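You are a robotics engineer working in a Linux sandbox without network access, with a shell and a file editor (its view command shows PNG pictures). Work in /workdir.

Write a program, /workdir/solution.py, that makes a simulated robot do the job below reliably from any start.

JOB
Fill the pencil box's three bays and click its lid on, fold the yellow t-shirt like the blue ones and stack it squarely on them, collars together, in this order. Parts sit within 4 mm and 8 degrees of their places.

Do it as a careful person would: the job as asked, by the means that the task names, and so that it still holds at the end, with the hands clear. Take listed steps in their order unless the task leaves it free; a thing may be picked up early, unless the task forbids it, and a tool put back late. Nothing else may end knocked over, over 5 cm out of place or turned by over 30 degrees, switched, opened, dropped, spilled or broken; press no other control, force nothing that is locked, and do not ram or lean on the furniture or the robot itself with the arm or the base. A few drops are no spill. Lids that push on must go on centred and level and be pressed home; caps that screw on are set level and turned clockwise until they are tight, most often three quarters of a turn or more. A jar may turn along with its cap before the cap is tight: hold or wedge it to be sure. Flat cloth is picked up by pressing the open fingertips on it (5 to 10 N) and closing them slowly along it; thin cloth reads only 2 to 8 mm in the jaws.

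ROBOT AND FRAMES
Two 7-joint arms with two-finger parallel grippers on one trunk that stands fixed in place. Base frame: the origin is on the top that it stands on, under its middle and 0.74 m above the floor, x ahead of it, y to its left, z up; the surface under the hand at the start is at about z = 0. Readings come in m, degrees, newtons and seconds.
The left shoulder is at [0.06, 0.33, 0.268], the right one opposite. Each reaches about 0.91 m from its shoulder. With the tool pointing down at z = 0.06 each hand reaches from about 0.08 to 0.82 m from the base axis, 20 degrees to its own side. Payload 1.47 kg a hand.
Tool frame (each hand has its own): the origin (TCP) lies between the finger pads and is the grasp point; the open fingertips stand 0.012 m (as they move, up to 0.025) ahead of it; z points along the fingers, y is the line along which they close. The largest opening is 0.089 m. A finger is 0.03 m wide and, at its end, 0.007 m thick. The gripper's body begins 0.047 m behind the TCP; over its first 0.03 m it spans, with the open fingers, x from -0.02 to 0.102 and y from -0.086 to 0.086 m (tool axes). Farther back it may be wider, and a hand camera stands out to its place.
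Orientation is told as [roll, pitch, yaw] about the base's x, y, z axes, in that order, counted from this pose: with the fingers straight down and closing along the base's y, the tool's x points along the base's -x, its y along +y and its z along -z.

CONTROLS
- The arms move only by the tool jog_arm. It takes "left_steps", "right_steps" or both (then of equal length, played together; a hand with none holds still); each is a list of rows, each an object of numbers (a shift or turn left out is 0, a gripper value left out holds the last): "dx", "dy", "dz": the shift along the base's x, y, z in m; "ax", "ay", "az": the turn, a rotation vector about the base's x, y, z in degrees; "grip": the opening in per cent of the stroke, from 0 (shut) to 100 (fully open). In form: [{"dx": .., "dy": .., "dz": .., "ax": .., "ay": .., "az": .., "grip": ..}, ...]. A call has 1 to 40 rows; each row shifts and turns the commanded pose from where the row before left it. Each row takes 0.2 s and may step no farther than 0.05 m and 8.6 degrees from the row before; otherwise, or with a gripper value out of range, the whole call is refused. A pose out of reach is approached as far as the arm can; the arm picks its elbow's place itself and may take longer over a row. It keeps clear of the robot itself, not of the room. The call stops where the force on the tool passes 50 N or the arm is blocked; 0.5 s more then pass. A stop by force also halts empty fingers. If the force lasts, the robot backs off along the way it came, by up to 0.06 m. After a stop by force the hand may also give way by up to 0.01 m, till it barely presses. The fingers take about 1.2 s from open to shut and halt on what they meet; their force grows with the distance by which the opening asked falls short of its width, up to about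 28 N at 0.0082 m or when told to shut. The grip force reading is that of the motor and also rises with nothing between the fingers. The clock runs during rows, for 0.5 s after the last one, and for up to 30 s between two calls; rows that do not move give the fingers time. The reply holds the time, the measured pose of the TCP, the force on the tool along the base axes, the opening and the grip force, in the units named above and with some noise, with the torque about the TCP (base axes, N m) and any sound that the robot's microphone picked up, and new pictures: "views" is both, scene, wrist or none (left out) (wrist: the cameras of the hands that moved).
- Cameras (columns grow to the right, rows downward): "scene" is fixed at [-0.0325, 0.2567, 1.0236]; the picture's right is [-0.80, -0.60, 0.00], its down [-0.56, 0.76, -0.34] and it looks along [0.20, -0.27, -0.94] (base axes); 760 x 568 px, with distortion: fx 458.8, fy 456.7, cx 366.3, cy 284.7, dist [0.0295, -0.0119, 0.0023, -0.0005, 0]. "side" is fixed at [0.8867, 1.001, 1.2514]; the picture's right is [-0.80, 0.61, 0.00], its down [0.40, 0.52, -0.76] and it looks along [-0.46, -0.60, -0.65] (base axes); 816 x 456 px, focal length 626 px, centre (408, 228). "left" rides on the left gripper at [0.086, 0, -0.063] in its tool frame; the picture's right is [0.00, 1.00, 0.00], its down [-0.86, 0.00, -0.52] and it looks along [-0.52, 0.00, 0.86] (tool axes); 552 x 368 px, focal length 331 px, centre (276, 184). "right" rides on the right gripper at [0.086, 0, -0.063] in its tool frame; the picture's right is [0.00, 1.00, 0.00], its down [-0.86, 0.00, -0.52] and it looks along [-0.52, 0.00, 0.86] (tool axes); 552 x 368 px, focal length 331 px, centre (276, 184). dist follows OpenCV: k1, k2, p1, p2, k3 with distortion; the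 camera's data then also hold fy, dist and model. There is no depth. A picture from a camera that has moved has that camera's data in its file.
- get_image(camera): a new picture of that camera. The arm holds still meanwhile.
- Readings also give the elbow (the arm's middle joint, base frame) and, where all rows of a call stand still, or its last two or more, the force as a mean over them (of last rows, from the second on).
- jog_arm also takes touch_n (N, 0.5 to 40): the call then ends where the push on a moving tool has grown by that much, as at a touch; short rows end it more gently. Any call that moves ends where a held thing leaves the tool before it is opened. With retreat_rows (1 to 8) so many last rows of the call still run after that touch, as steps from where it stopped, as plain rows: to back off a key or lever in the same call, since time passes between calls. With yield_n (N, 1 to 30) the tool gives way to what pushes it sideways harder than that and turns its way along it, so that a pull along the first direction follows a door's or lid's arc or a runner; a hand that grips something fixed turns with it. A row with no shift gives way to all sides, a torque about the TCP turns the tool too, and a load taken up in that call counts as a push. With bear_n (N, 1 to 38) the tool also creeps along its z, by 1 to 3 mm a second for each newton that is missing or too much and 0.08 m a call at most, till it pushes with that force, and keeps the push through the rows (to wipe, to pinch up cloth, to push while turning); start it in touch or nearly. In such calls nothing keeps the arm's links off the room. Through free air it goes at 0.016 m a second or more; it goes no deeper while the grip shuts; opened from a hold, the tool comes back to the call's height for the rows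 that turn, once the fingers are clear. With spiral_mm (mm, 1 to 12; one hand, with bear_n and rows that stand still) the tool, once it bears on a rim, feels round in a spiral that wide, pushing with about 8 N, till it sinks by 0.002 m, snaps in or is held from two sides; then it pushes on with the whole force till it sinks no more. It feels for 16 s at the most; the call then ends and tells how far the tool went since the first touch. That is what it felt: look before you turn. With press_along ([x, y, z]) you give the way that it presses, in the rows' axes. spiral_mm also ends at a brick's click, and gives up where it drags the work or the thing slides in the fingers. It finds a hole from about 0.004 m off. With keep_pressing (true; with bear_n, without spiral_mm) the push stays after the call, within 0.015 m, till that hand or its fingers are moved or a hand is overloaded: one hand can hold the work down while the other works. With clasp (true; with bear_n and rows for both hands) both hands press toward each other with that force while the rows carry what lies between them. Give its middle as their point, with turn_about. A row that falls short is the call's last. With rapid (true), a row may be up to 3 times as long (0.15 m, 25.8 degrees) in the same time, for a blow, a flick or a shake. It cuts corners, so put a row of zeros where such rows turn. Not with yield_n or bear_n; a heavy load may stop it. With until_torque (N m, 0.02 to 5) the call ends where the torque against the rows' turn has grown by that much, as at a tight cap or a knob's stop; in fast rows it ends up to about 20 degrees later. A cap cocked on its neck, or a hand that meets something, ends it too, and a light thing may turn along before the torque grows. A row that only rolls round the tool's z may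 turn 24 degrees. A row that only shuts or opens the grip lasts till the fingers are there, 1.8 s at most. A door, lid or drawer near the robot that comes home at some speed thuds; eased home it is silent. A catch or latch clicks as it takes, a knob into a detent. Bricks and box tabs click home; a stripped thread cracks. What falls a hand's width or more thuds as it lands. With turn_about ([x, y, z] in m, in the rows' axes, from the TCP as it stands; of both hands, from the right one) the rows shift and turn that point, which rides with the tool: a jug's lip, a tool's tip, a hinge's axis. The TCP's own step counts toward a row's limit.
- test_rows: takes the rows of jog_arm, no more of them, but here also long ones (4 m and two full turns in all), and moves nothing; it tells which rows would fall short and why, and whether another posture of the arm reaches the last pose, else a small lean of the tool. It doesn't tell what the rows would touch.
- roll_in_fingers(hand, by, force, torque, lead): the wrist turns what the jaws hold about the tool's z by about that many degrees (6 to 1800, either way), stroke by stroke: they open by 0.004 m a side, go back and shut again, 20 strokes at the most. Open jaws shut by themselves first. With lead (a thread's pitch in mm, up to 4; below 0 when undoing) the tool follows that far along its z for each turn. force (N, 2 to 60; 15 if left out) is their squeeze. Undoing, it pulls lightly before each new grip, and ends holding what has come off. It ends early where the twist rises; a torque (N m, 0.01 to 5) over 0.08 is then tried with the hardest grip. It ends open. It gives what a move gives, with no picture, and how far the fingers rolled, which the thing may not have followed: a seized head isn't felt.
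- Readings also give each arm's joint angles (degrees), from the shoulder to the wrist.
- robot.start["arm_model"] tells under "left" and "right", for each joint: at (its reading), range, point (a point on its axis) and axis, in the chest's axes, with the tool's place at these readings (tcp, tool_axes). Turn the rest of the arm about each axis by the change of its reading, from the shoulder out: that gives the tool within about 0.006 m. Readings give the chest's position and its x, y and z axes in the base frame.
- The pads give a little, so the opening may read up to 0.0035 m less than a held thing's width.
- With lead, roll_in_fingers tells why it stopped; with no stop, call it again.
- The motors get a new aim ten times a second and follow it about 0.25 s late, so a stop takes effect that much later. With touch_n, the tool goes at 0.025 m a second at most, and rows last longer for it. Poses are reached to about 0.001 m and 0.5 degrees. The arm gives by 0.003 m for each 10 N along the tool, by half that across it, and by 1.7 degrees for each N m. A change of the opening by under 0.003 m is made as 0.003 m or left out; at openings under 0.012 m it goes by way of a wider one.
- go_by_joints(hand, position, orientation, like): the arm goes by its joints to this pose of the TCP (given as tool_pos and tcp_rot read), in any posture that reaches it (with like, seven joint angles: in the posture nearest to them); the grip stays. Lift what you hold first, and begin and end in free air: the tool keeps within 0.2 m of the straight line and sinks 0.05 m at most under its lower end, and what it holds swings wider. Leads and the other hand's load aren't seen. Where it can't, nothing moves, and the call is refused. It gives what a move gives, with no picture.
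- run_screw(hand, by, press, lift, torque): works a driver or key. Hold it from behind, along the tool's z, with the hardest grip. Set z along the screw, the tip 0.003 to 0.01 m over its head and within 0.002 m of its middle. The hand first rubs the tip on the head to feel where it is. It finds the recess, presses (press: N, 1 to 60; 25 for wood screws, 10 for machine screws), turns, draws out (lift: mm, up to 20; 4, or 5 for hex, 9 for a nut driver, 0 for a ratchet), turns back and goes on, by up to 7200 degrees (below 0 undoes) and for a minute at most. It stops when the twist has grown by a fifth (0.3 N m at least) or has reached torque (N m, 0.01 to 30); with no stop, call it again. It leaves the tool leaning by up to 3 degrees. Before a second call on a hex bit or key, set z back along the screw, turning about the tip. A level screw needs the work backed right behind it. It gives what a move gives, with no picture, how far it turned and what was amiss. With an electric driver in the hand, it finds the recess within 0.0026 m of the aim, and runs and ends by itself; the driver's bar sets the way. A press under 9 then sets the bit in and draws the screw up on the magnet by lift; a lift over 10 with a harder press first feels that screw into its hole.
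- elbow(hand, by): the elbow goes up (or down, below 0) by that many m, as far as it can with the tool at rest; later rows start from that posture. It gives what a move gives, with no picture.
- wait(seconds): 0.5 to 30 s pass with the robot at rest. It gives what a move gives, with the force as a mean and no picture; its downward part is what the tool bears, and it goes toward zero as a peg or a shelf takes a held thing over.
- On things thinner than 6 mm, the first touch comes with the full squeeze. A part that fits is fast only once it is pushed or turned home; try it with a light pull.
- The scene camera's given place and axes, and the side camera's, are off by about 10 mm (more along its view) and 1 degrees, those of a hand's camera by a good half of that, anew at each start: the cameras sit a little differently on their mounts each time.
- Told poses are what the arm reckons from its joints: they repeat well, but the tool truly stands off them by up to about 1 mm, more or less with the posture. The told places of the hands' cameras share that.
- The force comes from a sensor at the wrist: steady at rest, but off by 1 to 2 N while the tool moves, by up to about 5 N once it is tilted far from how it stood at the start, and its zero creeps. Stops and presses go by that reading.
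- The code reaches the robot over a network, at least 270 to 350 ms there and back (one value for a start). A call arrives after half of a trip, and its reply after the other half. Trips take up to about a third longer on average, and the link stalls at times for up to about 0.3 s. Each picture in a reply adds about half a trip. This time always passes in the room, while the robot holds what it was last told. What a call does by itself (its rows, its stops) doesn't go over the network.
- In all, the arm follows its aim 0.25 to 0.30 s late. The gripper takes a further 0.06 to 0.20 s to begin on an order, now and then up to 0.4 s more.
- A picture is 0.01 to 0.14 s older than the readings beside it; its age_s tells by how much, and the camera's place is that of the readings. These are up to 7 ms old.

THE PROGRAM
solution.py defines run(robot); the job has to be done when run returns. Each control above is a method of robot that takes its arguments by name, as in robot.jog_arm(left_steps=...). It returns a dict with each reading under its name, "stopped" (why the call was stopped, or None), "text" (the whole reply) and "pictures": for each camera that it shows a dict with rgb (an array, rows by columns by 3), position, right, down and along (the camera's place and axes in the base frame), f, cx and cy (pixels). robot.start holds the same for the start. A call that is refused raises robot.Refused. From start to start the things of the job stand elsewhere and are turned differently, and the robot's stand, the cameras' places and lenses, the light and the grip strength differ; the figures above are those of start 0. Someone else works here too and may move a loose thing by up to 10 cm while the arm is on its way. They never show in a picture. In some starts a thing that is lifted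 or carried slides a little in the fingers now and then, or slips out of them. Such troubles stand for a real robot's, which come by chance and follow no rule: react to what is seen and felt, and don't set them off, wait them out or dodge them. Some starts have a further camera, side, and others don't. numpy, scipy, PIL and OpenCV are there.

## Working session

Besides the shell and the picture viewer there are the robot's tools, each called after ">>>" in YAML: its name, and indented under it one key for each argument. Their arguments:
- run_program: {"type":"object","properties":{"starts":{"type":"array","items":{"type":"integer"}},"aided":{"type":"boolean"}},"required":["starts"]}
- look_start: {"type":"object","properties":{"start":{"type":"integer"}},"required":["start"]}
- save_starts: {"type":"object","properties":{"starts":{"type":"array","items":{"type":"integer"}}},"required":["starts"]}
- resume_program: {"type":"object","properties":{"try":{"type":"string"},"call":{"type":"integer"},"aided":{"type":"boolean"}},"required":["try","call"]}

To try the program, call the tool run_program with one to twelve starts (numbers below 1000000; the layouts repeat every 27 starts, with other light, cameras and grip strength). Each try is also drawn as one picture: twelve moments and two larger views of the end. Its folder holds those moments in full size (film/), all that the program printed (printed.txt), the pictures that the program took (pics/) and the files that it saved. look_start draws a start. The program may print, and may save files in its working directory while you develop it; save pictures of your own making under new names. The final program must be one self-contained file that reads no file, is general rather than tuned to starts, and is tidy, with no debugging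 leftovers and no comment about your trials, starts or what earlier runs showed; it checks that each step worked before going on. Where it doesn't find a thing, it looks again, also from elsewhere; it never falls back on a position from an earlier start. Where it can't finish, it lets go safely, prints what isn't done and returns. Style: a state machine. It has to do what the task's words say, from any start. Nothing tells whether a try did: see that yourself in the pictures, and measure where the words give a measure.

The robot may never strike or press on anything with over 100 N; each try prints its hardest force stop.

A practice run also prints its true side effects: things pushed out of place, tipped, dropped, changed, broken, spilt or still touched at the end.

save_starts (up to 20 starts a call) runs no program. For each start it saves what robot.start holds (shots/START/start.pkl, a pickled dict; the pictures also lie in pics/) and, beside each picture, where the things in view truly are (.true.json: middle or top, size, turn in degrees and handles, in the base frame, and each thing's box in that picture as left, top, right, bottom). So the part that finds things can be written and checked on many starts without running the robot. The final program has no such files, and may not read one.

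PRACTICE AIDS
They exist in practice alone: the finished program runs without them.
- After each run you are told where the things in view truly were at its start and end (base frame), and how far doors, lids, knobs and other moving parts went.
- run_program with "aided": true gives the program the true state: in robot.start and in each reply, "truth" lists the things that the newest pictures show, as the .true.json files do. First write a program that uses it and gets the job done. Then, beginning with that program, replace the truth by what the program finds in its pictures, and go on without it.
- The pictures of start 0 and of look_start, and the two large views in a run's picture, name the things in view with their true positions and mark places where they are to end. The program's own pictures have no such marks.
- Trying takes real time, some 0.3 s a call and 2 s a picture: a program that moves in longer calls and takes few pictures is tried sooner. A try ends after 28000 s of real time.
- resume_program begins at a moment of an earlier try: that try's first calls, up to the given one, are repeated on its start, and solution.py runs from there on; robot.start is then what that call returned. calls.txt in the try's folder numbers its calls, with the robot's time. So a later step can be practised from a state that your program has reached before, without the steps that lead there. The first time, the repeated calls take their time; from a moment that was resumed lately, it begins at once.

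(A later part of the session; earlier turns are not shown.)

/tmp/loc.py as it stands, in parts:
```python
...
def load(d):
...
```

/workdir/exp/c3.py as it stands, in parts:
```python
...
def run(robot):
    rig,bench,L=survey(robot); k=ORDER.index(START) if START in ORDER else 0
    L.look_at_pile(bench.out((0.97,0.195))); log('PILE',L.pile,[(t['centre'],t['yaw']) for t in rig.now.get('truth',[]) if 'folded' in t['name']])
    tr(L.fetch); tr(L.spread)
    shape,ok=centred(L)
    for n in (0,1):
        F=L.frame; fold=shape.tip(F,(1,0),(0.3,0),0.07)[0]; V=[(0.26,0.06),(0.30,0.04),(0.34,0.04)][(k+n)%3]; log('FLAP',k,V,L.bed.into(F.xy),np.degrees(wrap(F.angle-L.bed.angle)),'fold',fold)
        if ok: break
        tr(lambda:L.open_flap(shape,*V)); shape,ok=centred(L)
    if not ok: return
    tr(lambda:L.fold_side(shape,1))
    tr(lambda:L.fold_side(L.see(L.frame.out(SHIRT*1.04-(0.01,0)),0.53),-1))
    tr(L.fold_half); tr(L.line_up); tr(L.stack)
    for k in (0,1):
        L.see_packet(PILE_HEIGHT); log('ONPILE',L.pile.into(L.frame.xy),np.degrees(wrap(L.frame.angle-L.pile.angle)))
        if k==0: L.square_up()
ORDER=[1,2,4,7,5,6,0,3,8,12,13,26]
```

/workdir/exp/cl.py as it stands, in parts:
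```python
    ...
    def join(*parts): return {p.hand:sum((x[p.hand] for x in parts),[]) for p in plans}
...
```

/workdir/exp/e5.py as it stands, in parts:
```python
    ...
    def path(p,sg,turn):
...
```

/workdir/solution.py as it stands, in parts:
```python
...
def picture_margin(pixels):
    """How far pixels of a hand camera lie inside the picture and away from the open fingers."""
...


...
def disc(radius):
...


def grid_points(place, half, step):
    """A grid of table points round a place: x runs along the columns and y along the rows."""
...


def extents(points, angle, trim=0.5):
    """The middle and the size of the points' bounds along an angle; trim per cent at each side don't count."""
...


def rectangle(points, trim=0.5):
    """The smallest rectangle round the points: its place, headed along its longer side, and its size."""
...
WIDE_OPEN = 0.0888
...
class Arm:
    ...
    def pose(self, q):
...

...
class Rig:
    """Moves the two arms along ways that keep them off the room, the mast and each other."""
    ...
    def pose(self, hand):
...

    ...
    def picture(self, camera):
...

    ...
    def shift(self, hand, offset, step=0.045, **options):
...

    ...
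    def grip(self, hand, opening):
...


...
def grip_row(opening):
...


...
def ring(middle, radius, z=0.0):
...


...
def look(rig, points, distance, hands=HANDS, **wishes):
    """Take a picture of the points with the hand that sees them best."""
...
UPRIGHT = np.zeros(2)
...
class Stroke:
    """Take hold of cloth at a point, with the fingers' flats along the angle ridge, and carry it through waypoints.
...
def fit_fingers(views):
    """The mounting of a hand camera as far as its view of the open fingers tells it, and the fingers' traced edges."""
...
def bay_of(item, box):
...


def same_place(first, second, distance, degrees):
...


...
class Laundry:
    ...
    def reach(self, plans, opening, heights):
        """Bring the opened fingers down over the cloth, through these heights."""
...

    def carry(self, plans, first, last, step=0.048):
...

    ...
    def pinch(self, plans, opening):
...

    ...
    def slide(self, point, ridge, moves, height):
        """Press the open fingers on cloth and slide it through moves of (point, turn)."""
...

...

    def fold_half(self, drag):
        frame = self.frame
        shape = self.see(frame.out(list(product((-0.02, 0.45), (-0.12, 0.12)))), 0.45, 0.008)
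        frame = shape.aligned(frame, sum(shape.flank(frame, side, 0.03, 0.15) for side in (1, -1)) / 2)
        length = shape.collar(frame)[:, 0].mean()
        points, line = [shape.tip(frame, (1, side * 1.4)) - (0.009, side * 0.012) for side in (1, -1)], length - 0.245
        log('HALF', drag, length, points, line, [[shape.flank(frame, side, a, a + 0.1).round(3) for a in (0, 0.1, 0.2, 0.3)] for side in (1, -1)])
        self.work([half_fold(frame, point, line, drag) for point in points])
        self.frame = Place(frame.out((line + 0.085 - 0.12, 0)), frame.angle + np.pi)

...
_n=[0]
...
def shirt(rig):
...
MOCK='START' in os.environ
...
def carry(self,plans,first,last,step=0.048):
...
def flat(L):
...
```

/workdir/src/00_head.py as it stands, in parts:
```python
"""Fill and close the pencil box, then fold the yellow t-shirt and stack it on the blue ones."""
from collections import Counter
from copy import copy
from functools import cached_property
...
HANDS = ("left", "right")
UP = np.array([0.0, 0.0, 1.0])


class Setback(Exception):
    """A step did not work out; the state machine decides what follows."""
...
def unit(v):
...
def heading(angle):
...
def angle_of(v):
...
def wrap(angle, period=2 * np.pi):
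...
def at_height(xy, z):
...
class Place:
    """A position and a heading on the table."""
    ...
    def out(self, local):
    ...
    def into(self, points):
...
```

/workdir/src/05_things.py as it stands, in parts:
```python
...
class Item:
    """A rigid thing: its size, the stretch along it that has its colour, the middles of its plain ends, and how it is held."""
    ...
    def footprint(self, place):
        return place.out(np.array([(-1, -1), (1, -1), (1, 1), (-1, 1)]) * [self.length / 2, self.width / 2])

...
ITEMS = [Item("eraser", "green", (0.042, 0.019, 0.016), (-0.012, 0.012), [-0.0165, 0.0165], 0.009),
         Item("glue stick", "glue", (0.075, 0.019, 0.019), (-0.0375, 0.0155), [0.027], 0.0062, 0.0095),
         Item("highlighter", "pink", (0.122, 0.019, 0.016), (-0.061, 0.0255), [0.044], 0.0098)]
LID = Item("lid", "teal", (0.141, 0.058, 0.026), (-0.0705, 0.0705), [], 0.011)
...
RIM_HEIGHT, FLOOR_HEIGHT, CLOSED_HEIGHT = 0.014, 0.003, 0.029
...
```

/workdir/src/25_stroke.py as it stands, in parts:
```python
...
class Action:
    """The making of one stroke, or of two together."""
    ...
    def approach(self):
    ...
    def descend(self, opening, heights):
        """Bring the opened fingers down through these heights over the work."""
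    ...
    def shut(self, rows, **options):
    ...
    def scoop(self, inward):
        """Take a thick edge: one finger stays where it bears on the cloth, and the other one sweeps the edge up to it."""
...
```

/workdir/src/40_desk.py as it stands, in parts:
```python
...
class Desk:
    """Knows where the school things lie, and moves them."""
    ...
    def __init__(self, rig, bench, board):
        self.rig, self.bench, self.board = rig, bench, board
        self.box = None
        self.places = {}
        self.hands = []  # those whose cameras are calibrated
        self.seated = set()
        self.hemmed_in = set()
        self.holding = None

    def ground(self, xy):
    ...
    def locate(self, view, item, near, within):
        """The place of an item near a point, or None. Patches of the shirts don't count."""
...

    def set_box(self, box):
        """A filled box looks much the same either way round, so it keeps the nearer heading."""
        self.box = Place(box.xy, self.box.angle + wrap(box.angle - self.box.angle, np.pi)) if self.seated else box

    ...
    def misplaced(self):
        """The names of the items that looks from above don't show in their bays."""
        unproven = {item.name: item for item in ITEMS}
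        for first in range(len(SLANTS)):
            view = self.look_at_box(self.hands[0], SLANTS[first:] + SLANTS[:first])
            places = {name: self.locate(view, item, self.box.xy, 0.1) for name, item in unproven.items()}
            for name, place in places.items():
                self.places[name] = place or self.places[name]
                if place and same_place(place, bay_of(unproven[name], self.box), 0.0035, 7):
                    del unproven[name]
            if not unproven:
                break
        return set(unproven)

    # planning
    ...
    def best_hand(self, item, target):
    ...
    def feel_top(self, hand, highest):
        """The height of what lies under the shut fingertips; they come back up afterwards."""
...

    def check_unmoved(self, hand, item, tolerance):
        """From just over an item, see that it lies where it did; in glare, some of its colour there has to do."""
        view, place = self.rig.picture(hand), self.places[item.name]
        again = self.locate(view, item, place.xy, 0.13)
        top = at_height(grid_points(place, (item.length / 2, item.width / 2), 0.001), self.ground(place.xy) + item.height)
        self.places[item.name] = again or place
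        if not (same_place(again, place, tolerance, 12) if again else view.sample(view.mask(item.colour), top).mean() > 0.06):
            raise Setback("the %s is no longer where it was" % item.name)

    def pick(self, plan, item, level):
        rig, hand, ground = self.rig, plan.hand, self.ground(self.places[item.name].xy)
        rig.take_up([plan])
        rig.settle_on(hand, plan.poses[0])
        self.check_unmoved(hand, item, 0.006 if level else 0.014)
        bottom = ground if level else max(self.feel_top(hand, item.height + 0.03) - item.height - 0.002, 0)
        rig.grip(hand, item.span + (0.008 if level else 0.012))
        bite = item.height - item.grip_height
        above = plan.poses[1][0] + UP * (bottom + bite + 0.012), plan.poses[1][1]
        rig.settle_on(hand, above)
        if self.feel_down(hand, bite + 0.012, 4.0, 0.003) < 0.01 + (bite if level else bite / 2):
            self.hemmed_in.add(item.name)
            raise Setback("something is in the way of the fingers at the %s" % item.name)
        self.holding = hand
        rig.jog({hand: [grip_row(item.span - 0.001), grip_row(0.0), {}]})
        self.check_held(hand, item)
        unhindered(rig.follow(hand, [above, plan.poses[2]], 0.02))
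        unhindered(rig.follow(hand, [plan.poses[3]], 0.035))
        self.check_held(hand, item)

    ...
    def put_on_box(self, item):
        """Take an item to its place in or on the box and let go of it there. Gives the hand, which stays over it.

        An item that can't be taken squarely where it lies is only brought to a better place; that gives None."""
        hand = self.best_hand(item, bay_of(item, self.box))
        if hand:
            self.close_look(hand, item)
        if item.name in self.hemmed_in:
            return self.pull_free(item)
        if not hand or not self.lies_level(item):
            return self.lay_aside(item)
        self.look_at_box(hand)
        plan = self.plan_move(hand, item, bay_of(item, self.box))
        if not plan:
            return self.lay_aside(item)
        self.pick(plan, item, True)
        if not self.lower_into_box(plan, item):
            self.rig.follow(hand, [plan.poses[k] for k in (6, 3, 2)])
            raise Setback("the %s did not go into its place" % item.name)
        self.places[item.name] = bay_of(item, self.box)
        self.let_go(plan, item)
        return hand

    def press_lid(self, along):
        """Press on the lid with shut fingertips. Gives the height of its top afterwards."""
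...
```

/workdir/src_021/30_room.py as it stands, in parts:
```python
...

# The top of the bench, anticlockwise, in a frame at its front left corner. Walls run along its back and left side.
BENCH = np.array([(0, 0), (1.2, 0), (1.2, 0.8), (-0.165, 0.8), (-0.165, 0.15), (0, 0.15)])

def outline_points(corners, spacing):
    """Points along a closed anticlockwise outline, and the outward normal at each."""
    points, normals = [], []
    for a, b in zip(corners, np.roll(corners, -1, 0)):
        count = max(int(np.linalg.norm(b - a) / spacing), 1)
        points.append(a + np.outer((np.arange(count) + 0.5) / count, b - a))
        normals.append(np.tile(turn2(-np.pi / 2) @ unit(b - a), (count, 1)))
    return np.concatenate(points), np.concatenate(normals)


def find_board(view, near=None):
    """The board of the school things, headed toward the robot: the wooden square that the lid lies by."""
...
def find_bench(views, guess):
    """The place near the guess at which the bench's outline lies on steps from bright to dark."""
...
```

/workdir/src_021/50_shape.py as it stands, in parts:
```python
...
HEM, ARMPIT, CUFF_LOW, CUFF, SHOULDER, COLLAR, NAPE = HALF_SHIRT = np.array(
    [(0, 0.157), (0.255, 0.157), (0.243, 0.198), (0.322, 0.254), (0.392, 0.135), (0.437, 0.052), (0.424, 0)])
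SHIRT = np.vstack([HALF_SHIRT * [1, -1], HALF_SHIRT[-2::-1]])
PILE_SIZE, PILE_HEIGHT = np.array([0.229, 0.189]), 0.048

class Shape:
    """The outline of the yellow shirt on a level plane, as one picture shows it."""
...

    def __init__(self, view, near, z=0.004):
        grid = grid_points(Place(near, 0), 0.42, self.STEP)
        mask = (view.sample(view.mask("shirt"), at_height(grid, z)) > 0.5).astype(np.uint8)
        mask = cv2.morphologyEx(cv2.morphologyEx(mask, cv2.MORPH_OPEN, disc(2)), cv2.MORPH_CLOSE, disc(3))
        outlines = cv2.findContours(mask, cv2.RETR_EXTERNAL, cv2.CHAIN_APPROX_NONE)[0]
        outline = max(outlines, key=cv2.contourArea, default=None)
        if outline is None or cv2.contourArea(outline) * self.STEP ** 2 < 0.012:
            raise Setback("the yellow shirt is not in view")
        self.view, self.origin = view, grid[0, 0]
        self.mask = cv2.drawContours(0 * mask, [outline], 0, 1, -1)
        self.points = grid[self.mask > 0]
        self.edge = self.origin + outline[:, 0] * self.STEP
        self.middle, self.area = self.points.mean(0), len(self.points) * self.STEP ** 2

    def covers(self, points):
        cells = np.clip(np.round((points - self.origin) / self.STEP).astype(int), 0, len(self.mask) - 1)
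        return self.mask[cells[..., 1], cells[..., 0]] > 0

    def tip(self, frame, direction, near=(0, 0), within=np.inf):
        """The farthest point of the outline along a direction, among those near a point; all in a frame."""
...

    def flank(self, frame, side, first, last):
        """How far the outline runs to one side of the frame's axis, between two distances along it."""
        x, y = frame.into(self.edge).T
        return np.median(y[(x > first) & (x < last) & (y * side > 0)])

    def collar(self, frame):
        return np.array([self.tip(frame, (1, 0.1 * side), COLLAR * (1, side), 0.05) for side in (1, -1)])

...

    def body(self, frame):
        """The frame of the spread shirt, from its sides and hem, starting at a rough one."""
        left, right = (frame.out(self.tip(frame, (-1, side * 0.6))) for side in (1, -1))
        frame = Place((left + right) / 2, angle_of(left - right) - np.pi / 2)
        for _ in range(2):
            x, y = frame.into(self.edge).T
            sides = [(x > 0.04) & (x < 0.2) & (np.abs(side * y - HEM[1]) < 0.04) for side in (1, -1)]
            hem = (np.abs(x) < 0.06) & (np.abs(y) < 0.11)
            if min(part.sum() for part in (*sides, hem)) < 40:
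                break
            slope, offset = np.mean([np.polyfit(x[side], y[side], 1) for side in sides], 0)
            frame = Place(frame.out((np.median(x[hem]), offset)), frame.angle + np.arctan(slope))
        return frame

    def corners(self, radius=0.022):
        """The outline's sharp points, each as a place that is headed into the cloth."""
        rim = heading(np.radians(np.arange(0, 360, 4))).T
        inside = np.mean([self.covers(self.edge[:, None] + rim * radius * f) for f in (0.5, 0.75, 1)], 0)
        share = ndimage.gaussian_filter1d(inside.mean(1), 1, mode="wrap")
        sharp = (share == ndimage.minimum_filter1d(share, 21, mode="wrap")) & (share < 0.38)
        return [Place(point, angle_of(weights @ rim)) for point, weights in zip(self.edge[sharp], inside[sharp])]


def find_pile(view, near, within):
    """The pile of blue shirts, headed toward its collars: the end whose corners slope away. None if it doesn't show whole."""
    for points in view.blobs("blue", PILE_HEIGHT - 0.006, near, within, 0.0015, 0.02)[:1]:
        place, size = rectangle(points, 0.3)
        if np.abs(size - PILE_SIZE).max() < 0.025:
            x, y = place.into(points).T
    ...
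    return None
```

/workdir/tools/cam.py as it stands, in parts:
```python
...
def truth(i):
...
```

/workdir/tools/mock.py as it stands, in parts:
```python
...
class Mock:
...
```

```bash
cd /workdir && python - <<'E'
import re
p='src/50_shape.py'; s=open(p).read()
a=s.index('    def __init__(self, view, near'); b=s.index('    def covers')
s=s[:a]+'''    def __init__(self, view, near, z):
        grid = grid_points(Place(near, 0), 0.45, self.STEP)
        mask = (view.sample(view.mask("shirt"), at_height(grid, z)) > 0.5).astype(np.uint8)
        mask = cv2.morphologyEx(cv2.morphologyEx(mask, cv2.MORPH_OPEN, disc(2)), cv2.MORPH_CLOSE, disc(3))
        outlines = cv2.findContours(mask, cv2.RETR_EXTERNAL, cv2.CHAIN_APPROX_NONE)[0]
        outline = max(outlines, key=cv2.contourArea, default=None)
        if outline is None or cv2.contourArea(outline) * self.STEP ** 2 < 0.012:
            raise Setback("the yellow shirt is not in view")
        self.view, self.origin = view, grid[0, 0]
        self.mask = cv2.drawContours(0 * mask, [outline], 0, 1, -1)
        self.points = grid[self.mask > 0]
        self.edge = self.origin + outline[:, 0] * self.STEP
        self.middle, self.area = self.points.mean(0), len(self.points) * self.STEP ** 2
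        self.whole = (picture_margin(view.project(at_height(self.edge, z))) < 2).mean() < 0.03

'''+s[b:]
a=s.index('    def flank'); b=s.index('    def body')
s=s[:a]+'''    def flanks(self, frame, first, last):
        """Where the outline runs on the left and on the right of the frame's axis, between two distances along it."""
        x, y = frame.into(self.edge).T
        return np.percentile(np.r_[y[(x > first) & (x < last)], 0.0], [75, 25])

    def collar(self, frame):
        return np.array([self.tip(frame, (1, 0.1 * side), COLLAR * (1, side), 0.05) for side in SIDES])

    def hem_corner(self, frame, side):
        """Where to take hold of a corner of the hem."""
        return self.tip(frame, (-1, side)) + (0.014, -side * 0.015)

    def cuff_corner(self, frame, side):
        """Where to take hold of a sleeve."""
        cuff, cloth = self.tip(frame, (0.25, side), CUFF * (1, side), 0.13), frame.into(self.points)
        return cuff + unit(cloth[np.linalg.norm(cloth - cuff, axis=1) < 0.03].mean(0) - cuff) * 0.019

    def shoulder_corner(self, frame, side):
        """Where to take hold of a shoulder once the sides are folded in."""
        return self.tip(frame, (1, side * 1.4)) - (0.012, side * 0.014)

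'''+s[b:]
s=s.replace("for side in (1, -1)","for side in SIDES")
a=s.index('    def corners')
s=s[:a]+'''    def is_spread(self, frame):
        """Whether the shirt's lower half lies open."""
        filled = self.covers(grid_points(Place(frame.out((0.11, 0)), frame.angle), (0.08, 0.12), 0.01)).mean()
        return filled > 0.93 and abs(np.ptp(self.flanks(frame, 0.03, 0.13)) - 2 * HEM[1]) < 0.04

    def is_flat(self, frame):
        """Whether the collar and both shoulders lie out too."""
        return self.collar(frame)[:, 0].min() > 0.412 and self.covers(frame.out([(0.388, 0.1), (0.388, -0.1)])).all()

    def aligned(self, frame):
        """The frame from the middle of the hem to that of the collar, starting at a rough one; sides may be folded in."""
        flanks = self.flanks(frame, 0.03, 0.13)
        unfolded = flanks * SIDES > 0.13
        offset = (flanks - SIDES * 0.155)[unfolded].mean() if unfolded.any() else flanks.mean()
        x, y = frame.into(self.edge).T
        hem = frame.out((np.percentile(x[np.abs(y - offset) < 0.06], 22), offset))
        return Place(hem, angle_of(frame.out(self.collar(frame).mean(0)) - hem))

    def packet(self, frame):
        """The frame at the middle of the folded shirt, headed toward the collar as a rough one is, and its size."""
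        angle = frame.angle + wrap(rectangle(self.points)[0].angle - frame.angle, np.pi / 2)
        frame, size = extents(self.points, angle)
        x, y = frame.into(self.edge).T
        flanks = [(np.abs(x / size[0] + 0.07) < 0.32) & (y * side > 0) for side in SIDES]
        spine = (np.abs(y / size[1]) < 0.36) & (x < 0)
        slopes = [np.polyfit(x[part], y[part], 1)[0] for part in flanks] + [-np.polyfit(y[spine], x[spine], 1)[0]]
        frame, size = extents(self.points, angle + np.clip(np.mean(slopes), -0.2, 0.2))
        return Place(frame.out((0, frame.into(self.middle)[1])), frame.angle), size

'''+s[a:]
a=s.index('def find_pile')
s=s[:a]+'''def blue_cloth(view, near):
    """The points of the biggest blue patch at the height of the pile's top; none if there is only a speck."""
    patches = view.blobs("blue", PILE_HEIGHT - 0.006, near, 0.33, 0.0015, 0.02)
    return patches[0] if patches and len(patches[0]) > 1500 else None


def pile_place(points):
    """The pile of blue shirts, headed toward its collars: the end whose corners slope away. None if it doesn't show whole."""
    place, size = rectangle(points, 0.3)
    if np.abs(size - PILE_SIZE + 0.015).max() > 0.02:
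        return None
    x, y = place.into(points).T
    in_corner = (np.abs(x) > size[0] / 2 - 0.025) & (np.abs(y) > size[1] / 2 - 0.03)
    return Place(place.xy, place.angle + np.pi * (x[in_corner].sum() > 0))
'''
s=s.replace('PILE_SIZE, PILE_HEIGHT =','SIDES = np.array([1, -1])\nPILE_SIZE, PILE_HEIGHT =')
open(p,'w').write(s)
E
cat > src/55_folds.py <<'E'


# ---------------------------------------------------------------- the strokes that fold a shirt
# The fingers open before the last waypoint of each, so that the cloth runs out of them and lies down flat.

# Ways up for the hem, as (distance past the fold in the shirt's top, height). The low one leaves the sleeves lying.
LOW_LIFT = [(-0.2, 0.14), (-0.05, 0.24), (0.03, 0.25), (-0.02, 0.305)]
HIGH_LIFT = [(-0.29, 0.15), (-0.13, 0.3), (0.01, 0.39), (-0.09, 0.325)]
BITE = 0.026  # how much of the folded edge the fingers take
CLIMB, TOW_LEAN = [(0.13, 0.1), (0.04, 0.07)], 0.5


def spreading(cuff, side, bed):
    """Lift a cuff's corner till the shirt hangs free, then lay the shirt down on the bed, hem first."""
    inward = bed.angle - side * np.pi / 2
    turn, start = wrap(inward - cuff.angle), cuff.out((0.019, 0))
    track = [(bed.out((x, side * y)), z, turn, UPRIGHT) for x, y, z in
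             ((0.04, 0.217, 0.41), (0.075, 0.232, 0.32), (0.21, 0.232, 0.17), (0.345, 0.232, 0.014), (0.345, 0.24, 0.02))]
    return Stroke(start, cuff.angle + np.pi / 2, [((2 * start + track[0][0]) / 3, 0.28, turn / 2, UPRIGHT)] + track, 0.5, hover=0.12)


def hem_lift(frame, corners, fold, bed, way):
    """Hang the shirt up by its hem, so that its top falls flat, and lay it back on the bed."""
    half = np.linalg.norm(corners[0] - corners[1]) / 2
    strokes = []
    for (x, y), side in zip(corners, SIDES):
        up = [(frame.out((fold + dx, y)), z) for dx, z in way]
        down = [(bed.out((to, side * (half + out))), z) for to, out, z in
                ((0.21, 0, 0.26), (0.11, 0, 0.15), (0.045, 0, 0.06), (0.018, 0, 0.012), (0, 0.015, 0.014))]
        strokes.append(Stroke(frame.out((x, y)), frame.angle + side * 0.7, [(*point, 0.0, UPRIGHT) for point in up + down], 0.35))
    return strokes


def arch(frame, start, end, rise, lean, last_height, trail):
    """Waypoints that swing a point of the cloth over a fold line; the fingers come to point back at the fold."""
    start, end = frame.out([start, end])
    half, back = np.linalg.norm(start - end) / 2, unit(start - end)
    return [(start + (end - start) * f, 0.012 + (last_height - 0.012) * f + half * rise * h, 0.0, back * lean * f)
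            for f, h in ((0.2, 0.65), (0.5, 1.0), (0.8, 0.6), (1.0, 0.0))] + [(end - back * trail, last_height + 0.002, 0.0, back * lean)]


def side_fold(frame, point, trail):
    """Fold a point of the shirt's side over the crease, which runs a little inward toward the hem."""
    side = np.sign(point[1])
    crease = Place((0, side * 0.088), side * 0.035)
    end = crease.out(crease.into(point) * (1, -1))
    return Stroke(frame.out(point), frame.angle + side * 0.1, arch(frame, point, end, 0.75, 0.8, 0.014 + 0.022 * point[0], trail),
                  0.25 + point[0])


def half_fold(frame, point, line):
    """Take a shoulder over a line to the hem, and so much farther that the fold is drawn tight and the sleeves stay inside."""
    (x, y), drag = point, 0.085
    way = arch(frame, (x + drag, y), (2 * line - x + drag, y), 0.65, 0.6, 0.024, 0.035)
    way[0] = frame.out((x + 0.015, y)), 0.17, 0.0, UPRIGHT
    return Stroke(frame.out(point), frame.angle + np.pi / 2, way, lean=heading(frame.angle - np.pi / 2) * 0.35 * np.sign(y))


def towing(frame, length, pile, gate):
    """Draw the folded shirt by its folded edge up onto the pile, from the collars' end; if there is a gate, through that."""
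    turn, ahead, back = wrap(pile.angle - frame.angle), heading(frame.angle) * 0.3, heading(pile.angle) * TOW_LEAN
    start = frame.out((BITE - SCOOP - length / 2, 0))
    way = [(start, 0.055, 0.0, ahead)]
    if gate:
        turn += 0.1
        way += [(gate.out((0.02, 0)), 0.1, 0.0, ahead), ((gate.out((-0.1, 0)) + pile.out((0.17, 0))) / 2, 0.12, turn / 2, ahead),
                (pile.out((0.1, 0)), 0.11, turn, back), (pile.out((0.02, 0)), 0.08, turn, back)]
    else:
        turn += 0.035
        way += [(pile.out((x, 0)), z, turn, back) for x, z in CLIMB]
    way += [(pile.out((x - length / 2, 0)), PILE_HEIGHT + z, turn, back) for x, z in ((0.021, 0.018), (-0.004, 0.022))]
    return Stroke(start, frame.angle + np.pi / 2, way, 0.0)


def tugging(frame, size, pile):
    """Draw the folded shirt square on the pile, by the point of its rim that has farthest to go outward."""
    rim, normals = outline_points(SQUARE * (size / 2 - 0.022), 0.045)
    ways = frame.into(pile.out(rim)) - rim
    usable = (normals[:, 0] < 0.5) & (np.abs(pile.into(frame.out(rim))) < PILE_SIZE / 2 - 0.015).all(1)
    k = np.argmax((ways * normals).sum(1) + np.linalg.norm(ways, axis=1) / 2 + usable)
    turn, height = wrap(pile.angle - frame.angle), PILE_HEIGHT + 0.018
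    way = [(pile.out(rim[k] + normals[k] * out), height, turn, UPRIGHT) for out in (0.006, 0.022)]
    return Stroke(frame.out(rim[k]), frame.angle + angle_of(normals[k]) + np.pi / 2, way, 0.2, height=PILE_HEIGHT + 0.004)
E
cat > src/60_laundry.py <<'E'


# ---------------------------------------------------------------- folding and stacking the yellow shirt

class Laundry:
    """Knows where the yellow shirt and the pile lie, and works on the shirt.

    The shirt is folded on the bed: a stretch of the bench that both hands reach. Where the robot stands between the bed
    and the pile, the folded shirt passes through a gate between the mast and an arm's column."""

    def __init__(self, rig, bench, heap):
        self.rig, self.bench, self.middle = rig, bench, heap
        mast, column = bench.into((0, 0))[0], rig.arms["right"].shoulder[:2]
        self.gate = Place(column * 0.43, angle_of(column) + np.pi / 2) if mast > BENCH[1, 0] / 2 else None
        away, back, angle = (-0.51, 0.55, -15) if self.gate else (0.585, 0.535, 188)
        self.frame = self.bed = Place(bench.out((mast + away, back)), bench.angle + np.radians(angle))
        self.pile = self.size = None

    # looking

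    def see(self, outline, distance, z=0.004):
        """The shirt's shape, expected within an outline; looked for from other places if it doesn't show whole."""
        shape, points = None, at_height(outline, z)
        for slant in SLANTS:
            try:
                shape = Shape(look(self.rig, points, distance, slant=slant), points.mean(0), z)
                self.middle = shape.middle
                if shape.whole:
                    break
            except Setback:
                self.middle = find_heap(self.rig.picture("scene"), self.middle)
            points, distance = points + at_height(self.middle, z) - points.mean(0), min(distance + 0.08, 0.56)
        if not shape:
            raise Setback("the yellow shirt is nowhere to be seen")
        return shape

    def see_spread(self):
        return self.see(self.frame.out(SHIRT * 1.04 - (0.01, 0)), 0.53)

    def see_packet(self, ground):
        """Look at the folded shirt. Its frame is now at its middle, headed toward the collar."""
        shape = self.see(ring(self.frame.xy, 0.165), 0.36, ground + 0.012)
        self.frame, self.size = shape.packet(self.frame)
        return shape

    def set_pile(self, pile):
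        self.pile = pile
        self.rig.heaps["pile"] = (*at_height(pile.out([(-0.06, 0), (0.06, 0)]), -0.1), 0.17)

    def look_at_pile(self, near):
        """Whether the pile shows whole near a point."""
        for slant in SLANTS[:1] + SLANTS:
            points = blue_cloth(look(self.rig, ring(near, 0.17, PILE_HEIGHT), 0.36, slant=slant), near)
            if points is None:
                break
            if pile := pile_place(points):
                self.set_pile(pile)
                return True
            near = points.mean(0)
        return False

    def find_pile(self):
        """Look where the scene camera shows blue cloth, and then along the bench."""
        hints = [points.mean(0) for points in self.rig.picture("scene").blobs("blue", PILE_HEIGHT, step=0.004) if len(points) > 1200]
        for near in hints + list(self.bench.out(list(product((1.0, 0.6, 0.2), (0.2, 0.55))))):
            try:
                if self.look_at_pile(near):
                    return
            except Refusal:
                continue
        raise Setback("the blue shirts are nowhere to be seen")

    # handling

    def work(self, strokes, halts=()):
        action = Action(self.rig, strokes).approach()
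        action.pinch(0.027)
        action.carry(0.027, halts=halts)

    def fetch(self):
        """Drag the heap to the middle of the bed, turned so that each hand has one of its ends. False if it is there already."""
        shape = self.see(ring(self.middle, 0.16), 0.38, 0.02)
        via, goal, turn = ((0.21, -0.02), (0.33, 0.09), 0.0) if self.gate else ((0.282, 0.133), (0.26, 0), -0.87)
        via, goal = self.bed.out([via, goal])
        self.rig.heaps["shirt"] = heap_capsule(shape.middle)
        if np.linalg.norm(shape.middle - goal) < 0.07:
            return False
        way = [(via, 0.03, 0.0, UPRIGHT), (goal, 0.03, turn, UPRIGHT)]
        action = Action(self.rig, [Stroke(shape.middle, self.bench.angle + 0.35, way, 1.5, height=0.03, hover=0.11)]).approach()
        action.descend(0.06, (0.02, 0.0))
        action.shut([grip_row(0.0)])
        action.carry(0.06, step=0.03, trailing=0)
        self.middle, self.rig.heaps["shirt"] = goal, heap_capsule(goal)
        return True

    def spread(self):
        """Open the heap out by the two corners that lie farthest apart: the cuffs."""
        corners = self.see(ring(self.middle, 0.16), 0.38).corners()
        if len(corners) < 2:
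            raise Setback("the heap shows no corners to take it by")
        ends = max(product(corners, repeat=2), key=lambda pair: np.linalg.norm(pair[0].xy - pair[1].xy))
        ends = sorted(ends, key=lambda end: -self.bed.into(end.xy)[1])
        self.work([spreading(end, side, self.bed) for end, side in zip(ends, SIDES)])
        self.rig.heaps.pop("shirt", None)
        self.frame = self.bed

    def lift_by_hem(self, shape, high):
        frame = self.frame
        fold = min(shape.tip(frame, (1, 0), (0.3, 0), 0.07)[0], frame.into(self.bed.out((0.39, 0)))[0])
        corners = [shape.hem_corner(frame, side) for side in SIDES]
        self.work(hem_lift(frame, corners, fold, self.bed, HIGH_LIFT if high else LOW_LIFT), () if high else (1, 2, 3, 4))
        self.frame = self.bed

    def fold_side(self):
        """Fold in what stands out at one side. False if both sides are in."""
        shape = self.see_spread()
        self.frame = frame = shape.aligned(self.frame)
        for side in SIDES:
            corners = (shape.hem_corner(frame, side), 0.006), (shape.cuff_corner(frame, side), 0.035)
            if strokes := [side_fold(frame, point, trail) for point, trail in corners if point[1] * side > 0.1 + 0.05 * point[0]]:
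                self.work(strokes)
                return True
        return False

    def fold_half(self):
        shape = self.see(self.frame.out(list(product((-0.02, 0.45), (-0.12, 0.12)))), 0.45, 0.008)
        self.frame = frame = shape.aligned(self.frame)
        line = shape.collar(frame)[:, 0].mean() - 0.245
        self.work([half_fold(frame, shape.shoulder_corner(frame, side), line) for side in SIDES])
        self.frame = Place(frame.out((line - 0.035, 0)), frame.angle + np.pi)

    def line_up(self):
        """Slide the folded shirt to where the way onto the pile begins. False if it is there already."""
        lane, distance = (self.gate, 0.24) if self.gate else (self.pile, 0.3)
        goal = Place(lane.out((distance, 0)), lane.angle)
        turn = wrap(goal.angle - self.frame.angle)
        if abs(turn) < 0.1 and np.linalg.norm(goal.xy - self.frame.xy) < 0.018:
            return False
        way = [(goal.out((-0.03, 0)), 0.01, turn, None)]
        action = Action(self.rig, [Stroke(self.frame.out((-0.03, 0)), self.frame.angle, way, 0.8, height=0.01)]).approach()
        action.descend(WIDE_OPEN, (0.02, 0.003, -0.008))
        action.slide(4)
        self.frame = goal
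        return True

    def stack(self):
        action = Action(self.rig, [towing(self.frame, self.size[0], self.pile, self.gate)]).approach()
        action.scoop(heading(self.frame.angle))
        action.carry(0.04, step=0.035)
        self.frame = self.pile

    def misfit(self):
        """Look at the shirt on the pile. Gives how far its corners are from lying square and centred, at the most."""
        points = blue_cloth(self.see_packet(PILE_HEIGHT).view, self.pile.xy)
        if points is not None:
            bounds = np.percentile(self.pile.into(points), [1, 99], axis=0)
            self.set_pile(Place(self.pile.out((bounds - np.clip(bounds, -PILE_SIZE / 2, PILE_SIZE / 2)).sum(0)), self.pile.angle))
        corners = SQUARE * self.size / 2
        return np.abs(self.pile.into(self.frame.out(corners)) - corners).max()

    def reaches_pile(self):
        return (np.abs(self.pile.into(self.frame.out((0.03 - self.size[0] / 2, 0)))) < PILE_SIZE / 2 + (0.0, 0.02)).all()

    def tug(self):
        action = Action(self.rig, [tugging(self.frame, self.size, self.pile)]).approach()
        action.pinch(0.045, 5)
        action.carry(0.04, step=0.025)
E
cat > src/70_job.py <<'E'


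# ---------------------------------------------------------------- the state machine

class Job:
    """Each state is a method that does or checks one step and gives the name of the next state."""
    GOALS = ["fill the pencil box", "click its lid on", "fold the yellow t-shirt", "stack it squarely on the blue ones"]
    # For each state: the goal that it serves, how often it may be entered, and the state that follows a setback in it.
    STATES = {"survey": (0, 3, "survey"),
              "overview": (0, 2, "overview"),
              "calibrate": (0, 3, "calibrate"),
              "fill": (0, 24, "fill"),
              "check_bays": (0, 9, "check_bays"),
              "cover": (1, 7, "check_bays"),
              "press": (1, 4, "press"),
              "find_pile": (2, 2, "find_pile"),
              "fetch": (2, 6, "fetch"),
              "spread": (2, 5, "spread"),
              "smooth": (2, 8, "smooth"),
              "fold_sides": (2, 10, "fold_sides"),
              "fold_half": (2, 4, "fold_sides"),
              "line_up": (3, 9, "line_up"),
              "stack": (3, 4, "square_up"),
              "square_up": (3, 7, "square_up")}

    def __init__(self, robot):
        self.rig = Rig(robot)
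        self.visits = Counter()
        self.desk = self.laundry = self.heap = self.rough_board = None

    def run(self):
        state, trouble = "survey", "the step has no effect"
        while state != "done":
            goal, limit, fallback = self.STATES[state]
            self.visits[state] += 1
            if self.visits[state] > limit:
                print("Not done: %s (%s: %s)." % ("; ".join(self.GOALS[goal:]), state, trouble))
                break
            try:
                state = getattr(self, state)()
            except (Setback, ValueError, IndexError, TypeError) as setback:
                state, trouble = fallback, setback
                self.make_safe()

    def make_safe(self):
        """Put down what is held, and take the hands off the work."""
        for step in ([self.desk.set_down] if self.desk else []) + [self.rig.lift_off]:
            with suppress(Setback):
                step()

    # the room

    def survey(self):
        rig = self.rig
        for hand in HANDS:
            if self.visits["survey"] > 1:
                rig.shift(hand, (rig.arms[hand].shoulder + (0.25, 0, 0.05) - rig.pose(hand)[0]) / 2)
            rig.grip(hand, WIDE_OPEN)
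            rig.mountings[hand] = fit_fingers([rig.picture(hand)])[0]
        scene = rig.picture("scene")
        board, self.heap = find_board(scene), find_heap(scene, None)
        if not board or self.heap is None:
            raise Setback("the scene camera does not show the work")
        bench = find_bench([scene], Place(board.out((-0.2, -0.27)), board.angle))
        rig.walls, rig.heaps["shirt"] = walls_round(bench), heap_capsule(self.heap)
        self.desk, self.rough_board = Desk(rig, bench, board), board
        return "overview"

    def overview(self):
        """Find the school things. The hand's camera tells the board's place better, and so that of the whole bench."""
        desk = self.desk
        desk.search(["pencil box"] + [item.name for item in ITEMS + [LID]])
        if same_place(desk.board, self.rough_board, 0.05, 8):
            desk.bench = Place(desk.bench.xy + desk.board.xy - self.rough_board.xy, desk.bench.angle)
        self.rig.walls = walls_round(desk.bench)
        self.laundry = Laundry(self.rig, desk.bench, self.heap)
        return "calibrate"

    def calibrate(self):
        for hand in HANDS:
            if hand not in self.desk.hands:
                self.desk.calibrate(hand)
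        if len(self.desk.hands) == 2 or self.desk.hands and self.visits["calibrate"] > 1:
            return "fill"
        self.desk.search(["pencil box"])
        raise Setback("the pictures of the pencil box do not agree")

    # the pencil box

    def fill(self):
        item = next((item for item in ITEMS if item.name not in self.desk.seated), None)
        if not item:
            return "check_bays"
        if hand := self.desk.put_on_box(item):
            if abs(self.desk.feel_top(hand, item.height + 0.016) - FLOOR_HEIGHT - item.height) > 0.003:
                raise Setback("the %s does not lie down in its bay" % item.name)
            self.desk.seated.add(item.name)
        return "fill"

    def check_bays(self):
        self.desk.seated -= self.desk.misplaced()
        return "cover" if len(self.desk.seated) == len(ITEMS) else "fill"

    def cover(self):
        return "press" if self.desk.put_on_box(LID) else "check_bays"

    def press(self):
        """The lid is home if it has clicked and is down, or if it is down from end to end."""
        self.rig.heard, down = "", []
        for along in (0.0, 0.04, -0.04):
            down.append(abs(self.desk.press_lid(along) - CLOSED_HEIGHT) < 0.0025)
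            if down[-1] and "snap" in self.rig.heard:
                return "find_pile"
        return "find_pile" if all(down) else "cover"

    # the shirt

    def find_pile(self):
        self.laundry.find_pile()
        return "fetch"

    def fetch(self):
        return "fetch" if self.laundry.fetch() else "spread"

    def spread(self):
        self.laundry.spread()
        return "smooth"

    def smooth(self):
        laundry = self.laundry
        shape = laundry.see_spread()
        laundry.frame = shape.body(laundry.frame)
        if not shape.is_spread(laundry.frame):
            return "spread"
        if shape.is_flat(shape.aligned(laundry.frame)):
            return "fold_sides"
        laundry.lift_by_hem(shape, high=self.visits["smooth"] > 1)
        return "smooth"

    def fold_sides(self):
        return "fold_sides" if self.laundry.fold_side() else "fold_half"

    def fold_half(self):
        self.laundry.fold_half()
        return "line_up"

    def line_up(self):
        laundry = self.laundry
        laundry.look_at_pile(laundry.pile.xy)
        laundry.see_packet(0.0)
        return "line_up" if laundry.line_up() else "stack"

    def stack(self):
        self.laundry.stack()
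        return "square_up"

    def square_up(self):
        laundry = self.laundry
        if laundry.misfit() > SQUARE_ENOUGH:
            if not laundry.reaches_pile():
                return "line_up"
            laundry.tug()
            return "square_up"
        neat = np.abs(laundry.size - PILE_SIZE).max() < 0.025
        print("Done." if neat else "Not done: the yellow t-shirt lies on the blue ones, but is not folded to their size.")
        return "done"


def run(robot):
    Job(robot).run()
E
python - <<'E'
def sub(p,a,b):
    s=open(p).read(); assert s.count(a)==1,(p,a,s.count(a)); open(p,'w').write(s.replace(a,b))
import os; os.chdir('/workdir/src')
sub('00_head.py','from copy import copy','from contextlib import suppress\nfrom copy import copy')
sub('00_head.py','UP = np.array([0.0, 0.0, 1.0])\n','UP = np.array([0.0, 0.0, 1.0])\nSQUARE = np.array([(-1, -1), (1, -1), (1, 1), (-1, 1)])\n')
sub('05_things.py','np.array([(-1, -1), (1, -1), (1, 1), (-1, 1)]) * [self','SQUARE * [self')
sub('55_folds.py','BITE = 0.026','SQUARE_ENOUGH = 0.018\nBITE = 0.026')
sub('30_room.py','def outline_points','''def walls_round(bench):
    along, back = heading(bench.angle), heading(bench.angle + np.pi / 2)
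    return [(normal, normal @ bench.out(point)) for normal, point in ((along, BENCH[3]), (-back, BENCH[3]), (-along, (1.33, 0)))]


def heap_capsule(middle):
    return at_height(middle, 0.0), at_height(middle, 0.03), 0.085


def find_heap(view, otherwise):
    """The middle of the yellow shirt in a picture of the whole bench."""
    patches = view.blobs("shirt", 0.03, step=0.004)
    return patches[0].mean(0) if patches and len(patches[0]) > 250 else otherwise


def outline_points''')
sub('30_room.py','Walls run along its back and left side.','Walls run along its back and both ends.')
sub('40_desk.py','''        hand = self.best_hand(item, bay_of(item, self.box))
''','''        if item.name not in self.places:
            self.search([item.name])
        hand = self.best_hand(item, bay_of(item, self.box))
''')
sub('40_desk.py','''            places = {name: self.locate(view, item, self.box.xy, 0.1) for name, item in unproven.items()}
            for name, place in places.items():
                self.places[name] = place or self.places[name]
                if place and same_place(place, bay_of(unproven[name], self.box), 0.0035, 7):
                    del unproven[name]
            if not unproven:
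                break
        return set(unproven)
''','''            unproven = [item for item in unproven if not self.shows(view, item, bay_of(item, self.box), 0.0035)]
            if not unproven:
                break
        return {item.name for item in unproven}
''')
sub('40_desk.py','''        unproven = {item.name: item for item in ITEMS}
''','''        unproven = ITEMS
''')
sub('40_desk.py','''    def check_unmoved(self, hand, item, tolerance):
        """From just over an item, see that it lies where it did; in glare, some of its colour there has to do."""
        view, place = self.rig.picture(hand), self.places[item.name]
        again = self.locate(view, item, place.xy, 0.13)
        top = at_height(grid_points(place, (item.length / 2, item.width / 2), 0.001), self.ground(place.xy) + item.height)
        self.places[item.name] = again or place
        if not (same_place(again, place, tolerance, 12) if again else view.sample(view.mask(item.colour), top).mean() > 0.06):
            raise Setback("the %s is no longer where it was" % item.name)

''','')
sub('40_desk.py','''        self.check_unmoved(hand, item, 0.006 if level else 0.014)
''','''        if not self.shows(rig.picture(hand), item, self.places[item.name], 0.006 if level else 0.014):
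            raise Setback("the %s is no longer where it was" % item.name)
''')
sub('40_desk.py','''    def set_box(self''','''    def shows(self, view, item, place, tolerance):
        """Whether a close picture shows the item at a place; in glare, some of its colour there has to do."""
        seen = self.locate(view, item, place.xy, 0.13)
        self.places[item.name] = seen or place
        top = at_height(grid_points(place, (item.length / 2, item.width / 2), 0.001), self.ground(place.xy) + item.height)
        return same_place(seen, place, tolerance, 12) if seen else view.sample(view.mask(item.colour), top).mean() > 0.06

    def set_box(self''')
E
cat > exp/dev.py <<'E'

# ======== development wrapper
import time, pickle, os, sys, builtins, traceback
np.set_printoptions(precision=3,suppress=True,legacy='1.25',linewidth=250)
_T0=time.time(); MOCK='START' in os.environ
_LOG=sys.stdout if MOCK else open('log.txt','w',buffering=1)
def log(*a): builtins.print(*a,file=_LOG)
START=int(os.environ['START']) if MOCK else int(os.getcwd().split('start')[-1].split('_')[0])
Place.__repr__=lambda s:'(%.3f, %.3f, %.1f)'%(*s.xy,np.degrees(wrap(s.angle)))
Item.__repr__=lambda s:s.name
_call=Rig.call; _n=[0]; FILM=[False]
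def _logged(self,control,**a):
    t=time.time(); _n[0]+=1
    try: r=_call(self,control,**a)
    except Setback as e:
        log('  #%d'%_n[0],e); raise
    if MOCK: return r
    hs=[h for h in HANDS if a.get('hand')==h or h+'_steps' in a]
    log('  #%d %s real %.1f (%.0f) t=%s'%(_n[0],control,time.time()-t,time.time()-_T0,r.get('time_s')),(r.get('stopped') or '')[:90],*[(h[0],r[h+'_tool_pos'],r[h+'_wrist_force'],r[h+'_gripper_width']) for h in hs if h+'_tool_pos' in r])
    if r.get('heard'): log('HEARD',_n[0],r['heard'])
    with open('calls.pkl','ab') as f: pickle.dump((control,a,{k:v for k,v in r.items() if k!='pictures'}),f)
    return r
Rig.call=_logged
def tap(cls,name,tag,after=None):
    f=getattr(cls,name) if cls else globals()[name]
    def g(*a,**k):
        r=f(*a,**k); log(tag,*(after(r,*a,**k) if after else [r])); return r
    if cls: setattr(cls,name,g)
    else: globals()[name]=g
class _P(pickle.Pickler):
    def persistent_id(s,o):
        if o is s.robot: return 'robot'
        if isinstance(o,type) and o.__module__==Job.__module__: return o.__name__
class _U(pickle.Unpickler):
    def persistent_load(s,i): return s.robot if i=='robot' else globals()[i]
def _state(name):
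    f=getattr(Job,name)
    def g(self):
        log('STATE',name,self.visits[name],'call',_n[0],'real %.0f'%(time.time()-_T0),'t',self.rig.now.get('time_s'))
        if not MOCK:
            with open('state_%03d_%s.pkl'%(_n[0],name),'wb') as o: p=_P(o); p.robot=self.rig.robot; now=self.rig.now; self.rig.now=None; p.dump(self); self.rig.now=now
        try: return f(self)
        except Setback as e: log('SETBACK',name,e); raise
        except Exception: log('ERROR',traceback.format_exc()); raise
    setattr(Job,name,g)
for _name in Job.STATES: _state(_name)
def rel(a,b): return '(%.3f, %.3f, %.1f)'%(*b.into(a.xy),np.degrees(wrap(a.angle-b.angle)))
tap(None,'plan_strokes','PLANS',lambda plans,rig,strokes:[[(p.hand[0],round(float(p.cost),1),int(np.degrees(wrap(angle_of(p.poses[1][1][:,1])+np.pi/2-k.ridge,np.pi))),[int(np.degrees(np.arccos(min(1,-a[2,2])))) for _,a in p.poses[2:-1]]) for p,k in zip(plans,strokes)]])
tap(Laundry,'__init__','BENCH',lambda r,L,*a:[L.bench.into((0,0)),round(np.degrees(L.bench.angle),1)])
tap(Desk,'feel_top','TOP',lambda r,*a:['%.4f'%r]); tap(Desk,'press_lid','LIDTOP',lambda r,*a:['%.4f'%r]); tap(Desk,'misplaced','MISPLACED')
tap(Shape,'is_spread','SPREAD',lambda r,s,f:[r,s.flanks(f,0.03,0.13),'area %.3f'%s.area,s.whole])
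tap(Shape,'is_flat','FLAT',lambda r,s,f:[r,s.collar(f).tolist() and s.collar(f).ravel()])
tap(None,'side_fold','SIDE',lambda r,f,p,t:[p]); tap(None,'half_fold','HALF',lambda r,f,p,l:[p,'%.3f'%l])
tap(Shape,'packet','PACKET',lambda r,s,f:[r[0],r[1],'%.3f'%(s.area/r[1].prod()),s.whole])
tap(None,'pile_place','PILE',lambda r,p:[r,rectangle(p,0.3)[1]])
tap(Laundry,'misfit','ONPILE',lambda r,L:['%.3f'%r,rel(L.frame,L.pile),L.size])
tap(None,'tugging','TUG',lambda r,f,*a:[f.into(r.point),f.into(r.waypoints[0][0])])
tap(None,'spreading','CUFF',lambda r,c,s,bed:[rel(c,bed)])
def resume(robot,path):
    with open(path,'rb') as f: u=_U(f); u.robot=robot; job=u.load()
    job.rig.now=dict(robot.start); name=os.path.basename(path)[10:-4]; job.visits[name]-=1; job.visits['survey']=0
    job.survey=lambda:name
    return job
E
cat > tools/mock2.py <<'E'
"""Dry run of the cloth chain with drawn shapes."""
import sys,os,time
os.environ['OMP_NUM_THREADS']='1'; os.environ['OPENBLAS_NUM_THREADS']='1'
import numpy as np
sys.path.insert(0,'/workdir/tools')
from mock import Mock
from cam import truth
import cv2
for i in sys.argv[1:]:
    os.environ['START']=i; print('=====',i); t0=time.time()
    G={'__name__':'sol'}; exec(open('/workdir/solution.py').read(),G); Place=G['Place']; L=G['Laundry']; J=G['Job']; T=truth(int(i)%27)
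    class V:
        def __init__(s,poly): s.poly=poly
        def mask(s,c): return None
        def blobs(s,*a): return []
        def project(s,p): return p[:,:2]*0+[276,100]
        def sample(s,im,grid):
            o=grid[0,0,:2]; d=grid[0,1,0]-o[0]; m=np.zeros(grid.shape[:2],np.uint8); cv2.fillPoly(m,[((s.poly-o)/d).astype(np.int32)],1); return m
    def see(self,outline,distance,z=0.004):
        G['look'](self.rig,G['at_height'](outline,z),distance); v=job.visits
        if v['fetch']==1: poly=G['ring'](np.array(T['yellow t-shirt']['centre'][:2]),0.1)[:,:2]
        elif not v['smooth']: poly=Place(self.middle,self.bench.angle+np.radians(0 if self.gate else -50)).out(np.array([(-.16,-.03),(-.09,-.1),(.02,-.11),(.09,0),(.125,.055),(.06,.11),(-.06,.06)])+[.012,.004])
        elif v['square_up']==1: poly=Place(self.frame.out((0.01,0.015)),self.frame.angle-0.15).out([(-.11,-.09),(.11,-.09),(.11,.09),(-.11,.09)])
        elif v['line_up']: poly=self.frame.out([(-.11,-.09),(.11,-.09),(.11,.09),(-.11,.09)])
        else:
            P=G['SHIRT'].copy()
            if v['smooth']==1: P[:,0]=np.minimum(P[:,0],0.3)+0.07
            if v['fold_sides']>1: P[:,1]=np.minimum(P[:,1],0.09)
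            if v['fold_sides']>2: P[:,1]=np.maximum(P[:,1],-0.09)
            poly=self.frame.out(P)
        sh=G['Shape'](V(poly),poly.mean(0),z); self.middle=sh.middle; return sh
    L.see=see
    def lap(self,near):
        G['look'](self.rig,G['ring'](near,0.17,0.048),0.36)
        t=T.get('folded t-shirt'); self.set_pile(Place(t['centre'],np.radians(t['yaw']+90)) if t else Place(self.bench.out((0.97,0.19)),self.bench.angle+np.pi/2)); return True
    L.look_at_pile=lap
    def search(self,names):
        b=[t for n,t in T.items() if 'board' in n and 'shirt' not in n]
        rng=np.random.default_rng(int(i))
        self.board=Place(np.array(b[0]['centre'][:2] if b else self.board.xy)+rng.normal(0,0.004,2),self.board.angle)
    G['Desk'].search=search; J.calibrate=lambda s:'find_pile'
    job=J(Mock(int(i)%27,G)); job.run(); print('cpu',time.time()-t0)
E
./b.sh; python tools/mock2.py 0 26 2>&1 | cut -c1-200
```

```text
===== 0
STATE survey 1 call 0 real 0 t 0.0
STATE overview 1 call 3 real 1 t 1.8
BENCH [0.487 0.369] 134.5
STATE find_pile 1 call 3 real 1 t 1.8
STATE fetch 1 call 9 real 1 t 10.0
PLANS [('l', 1.2, -21, [11, 17, 12])]
STATE fetch 2 call 21 real 2 t 30.4
STATE spread 1 call 24 real 2 t 33.8
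CUFF (0.139, 0.084, -48.5)
CUFF (0.362, -0.111, 124.8)
PLANS [('l', 0.4, 0, [0, 0, 0, 0, 0, 17, 17]), ('r', 4.9, 0, [23, 46, 62, 46, 41, 29, 32])]
STATE smooth 1 call 40 real 8 t 72.3
SPREAD True [ 0.157 -0.157] area 0.102 True
FLAT False [ 0.301  0.052  0.3   -0.052]
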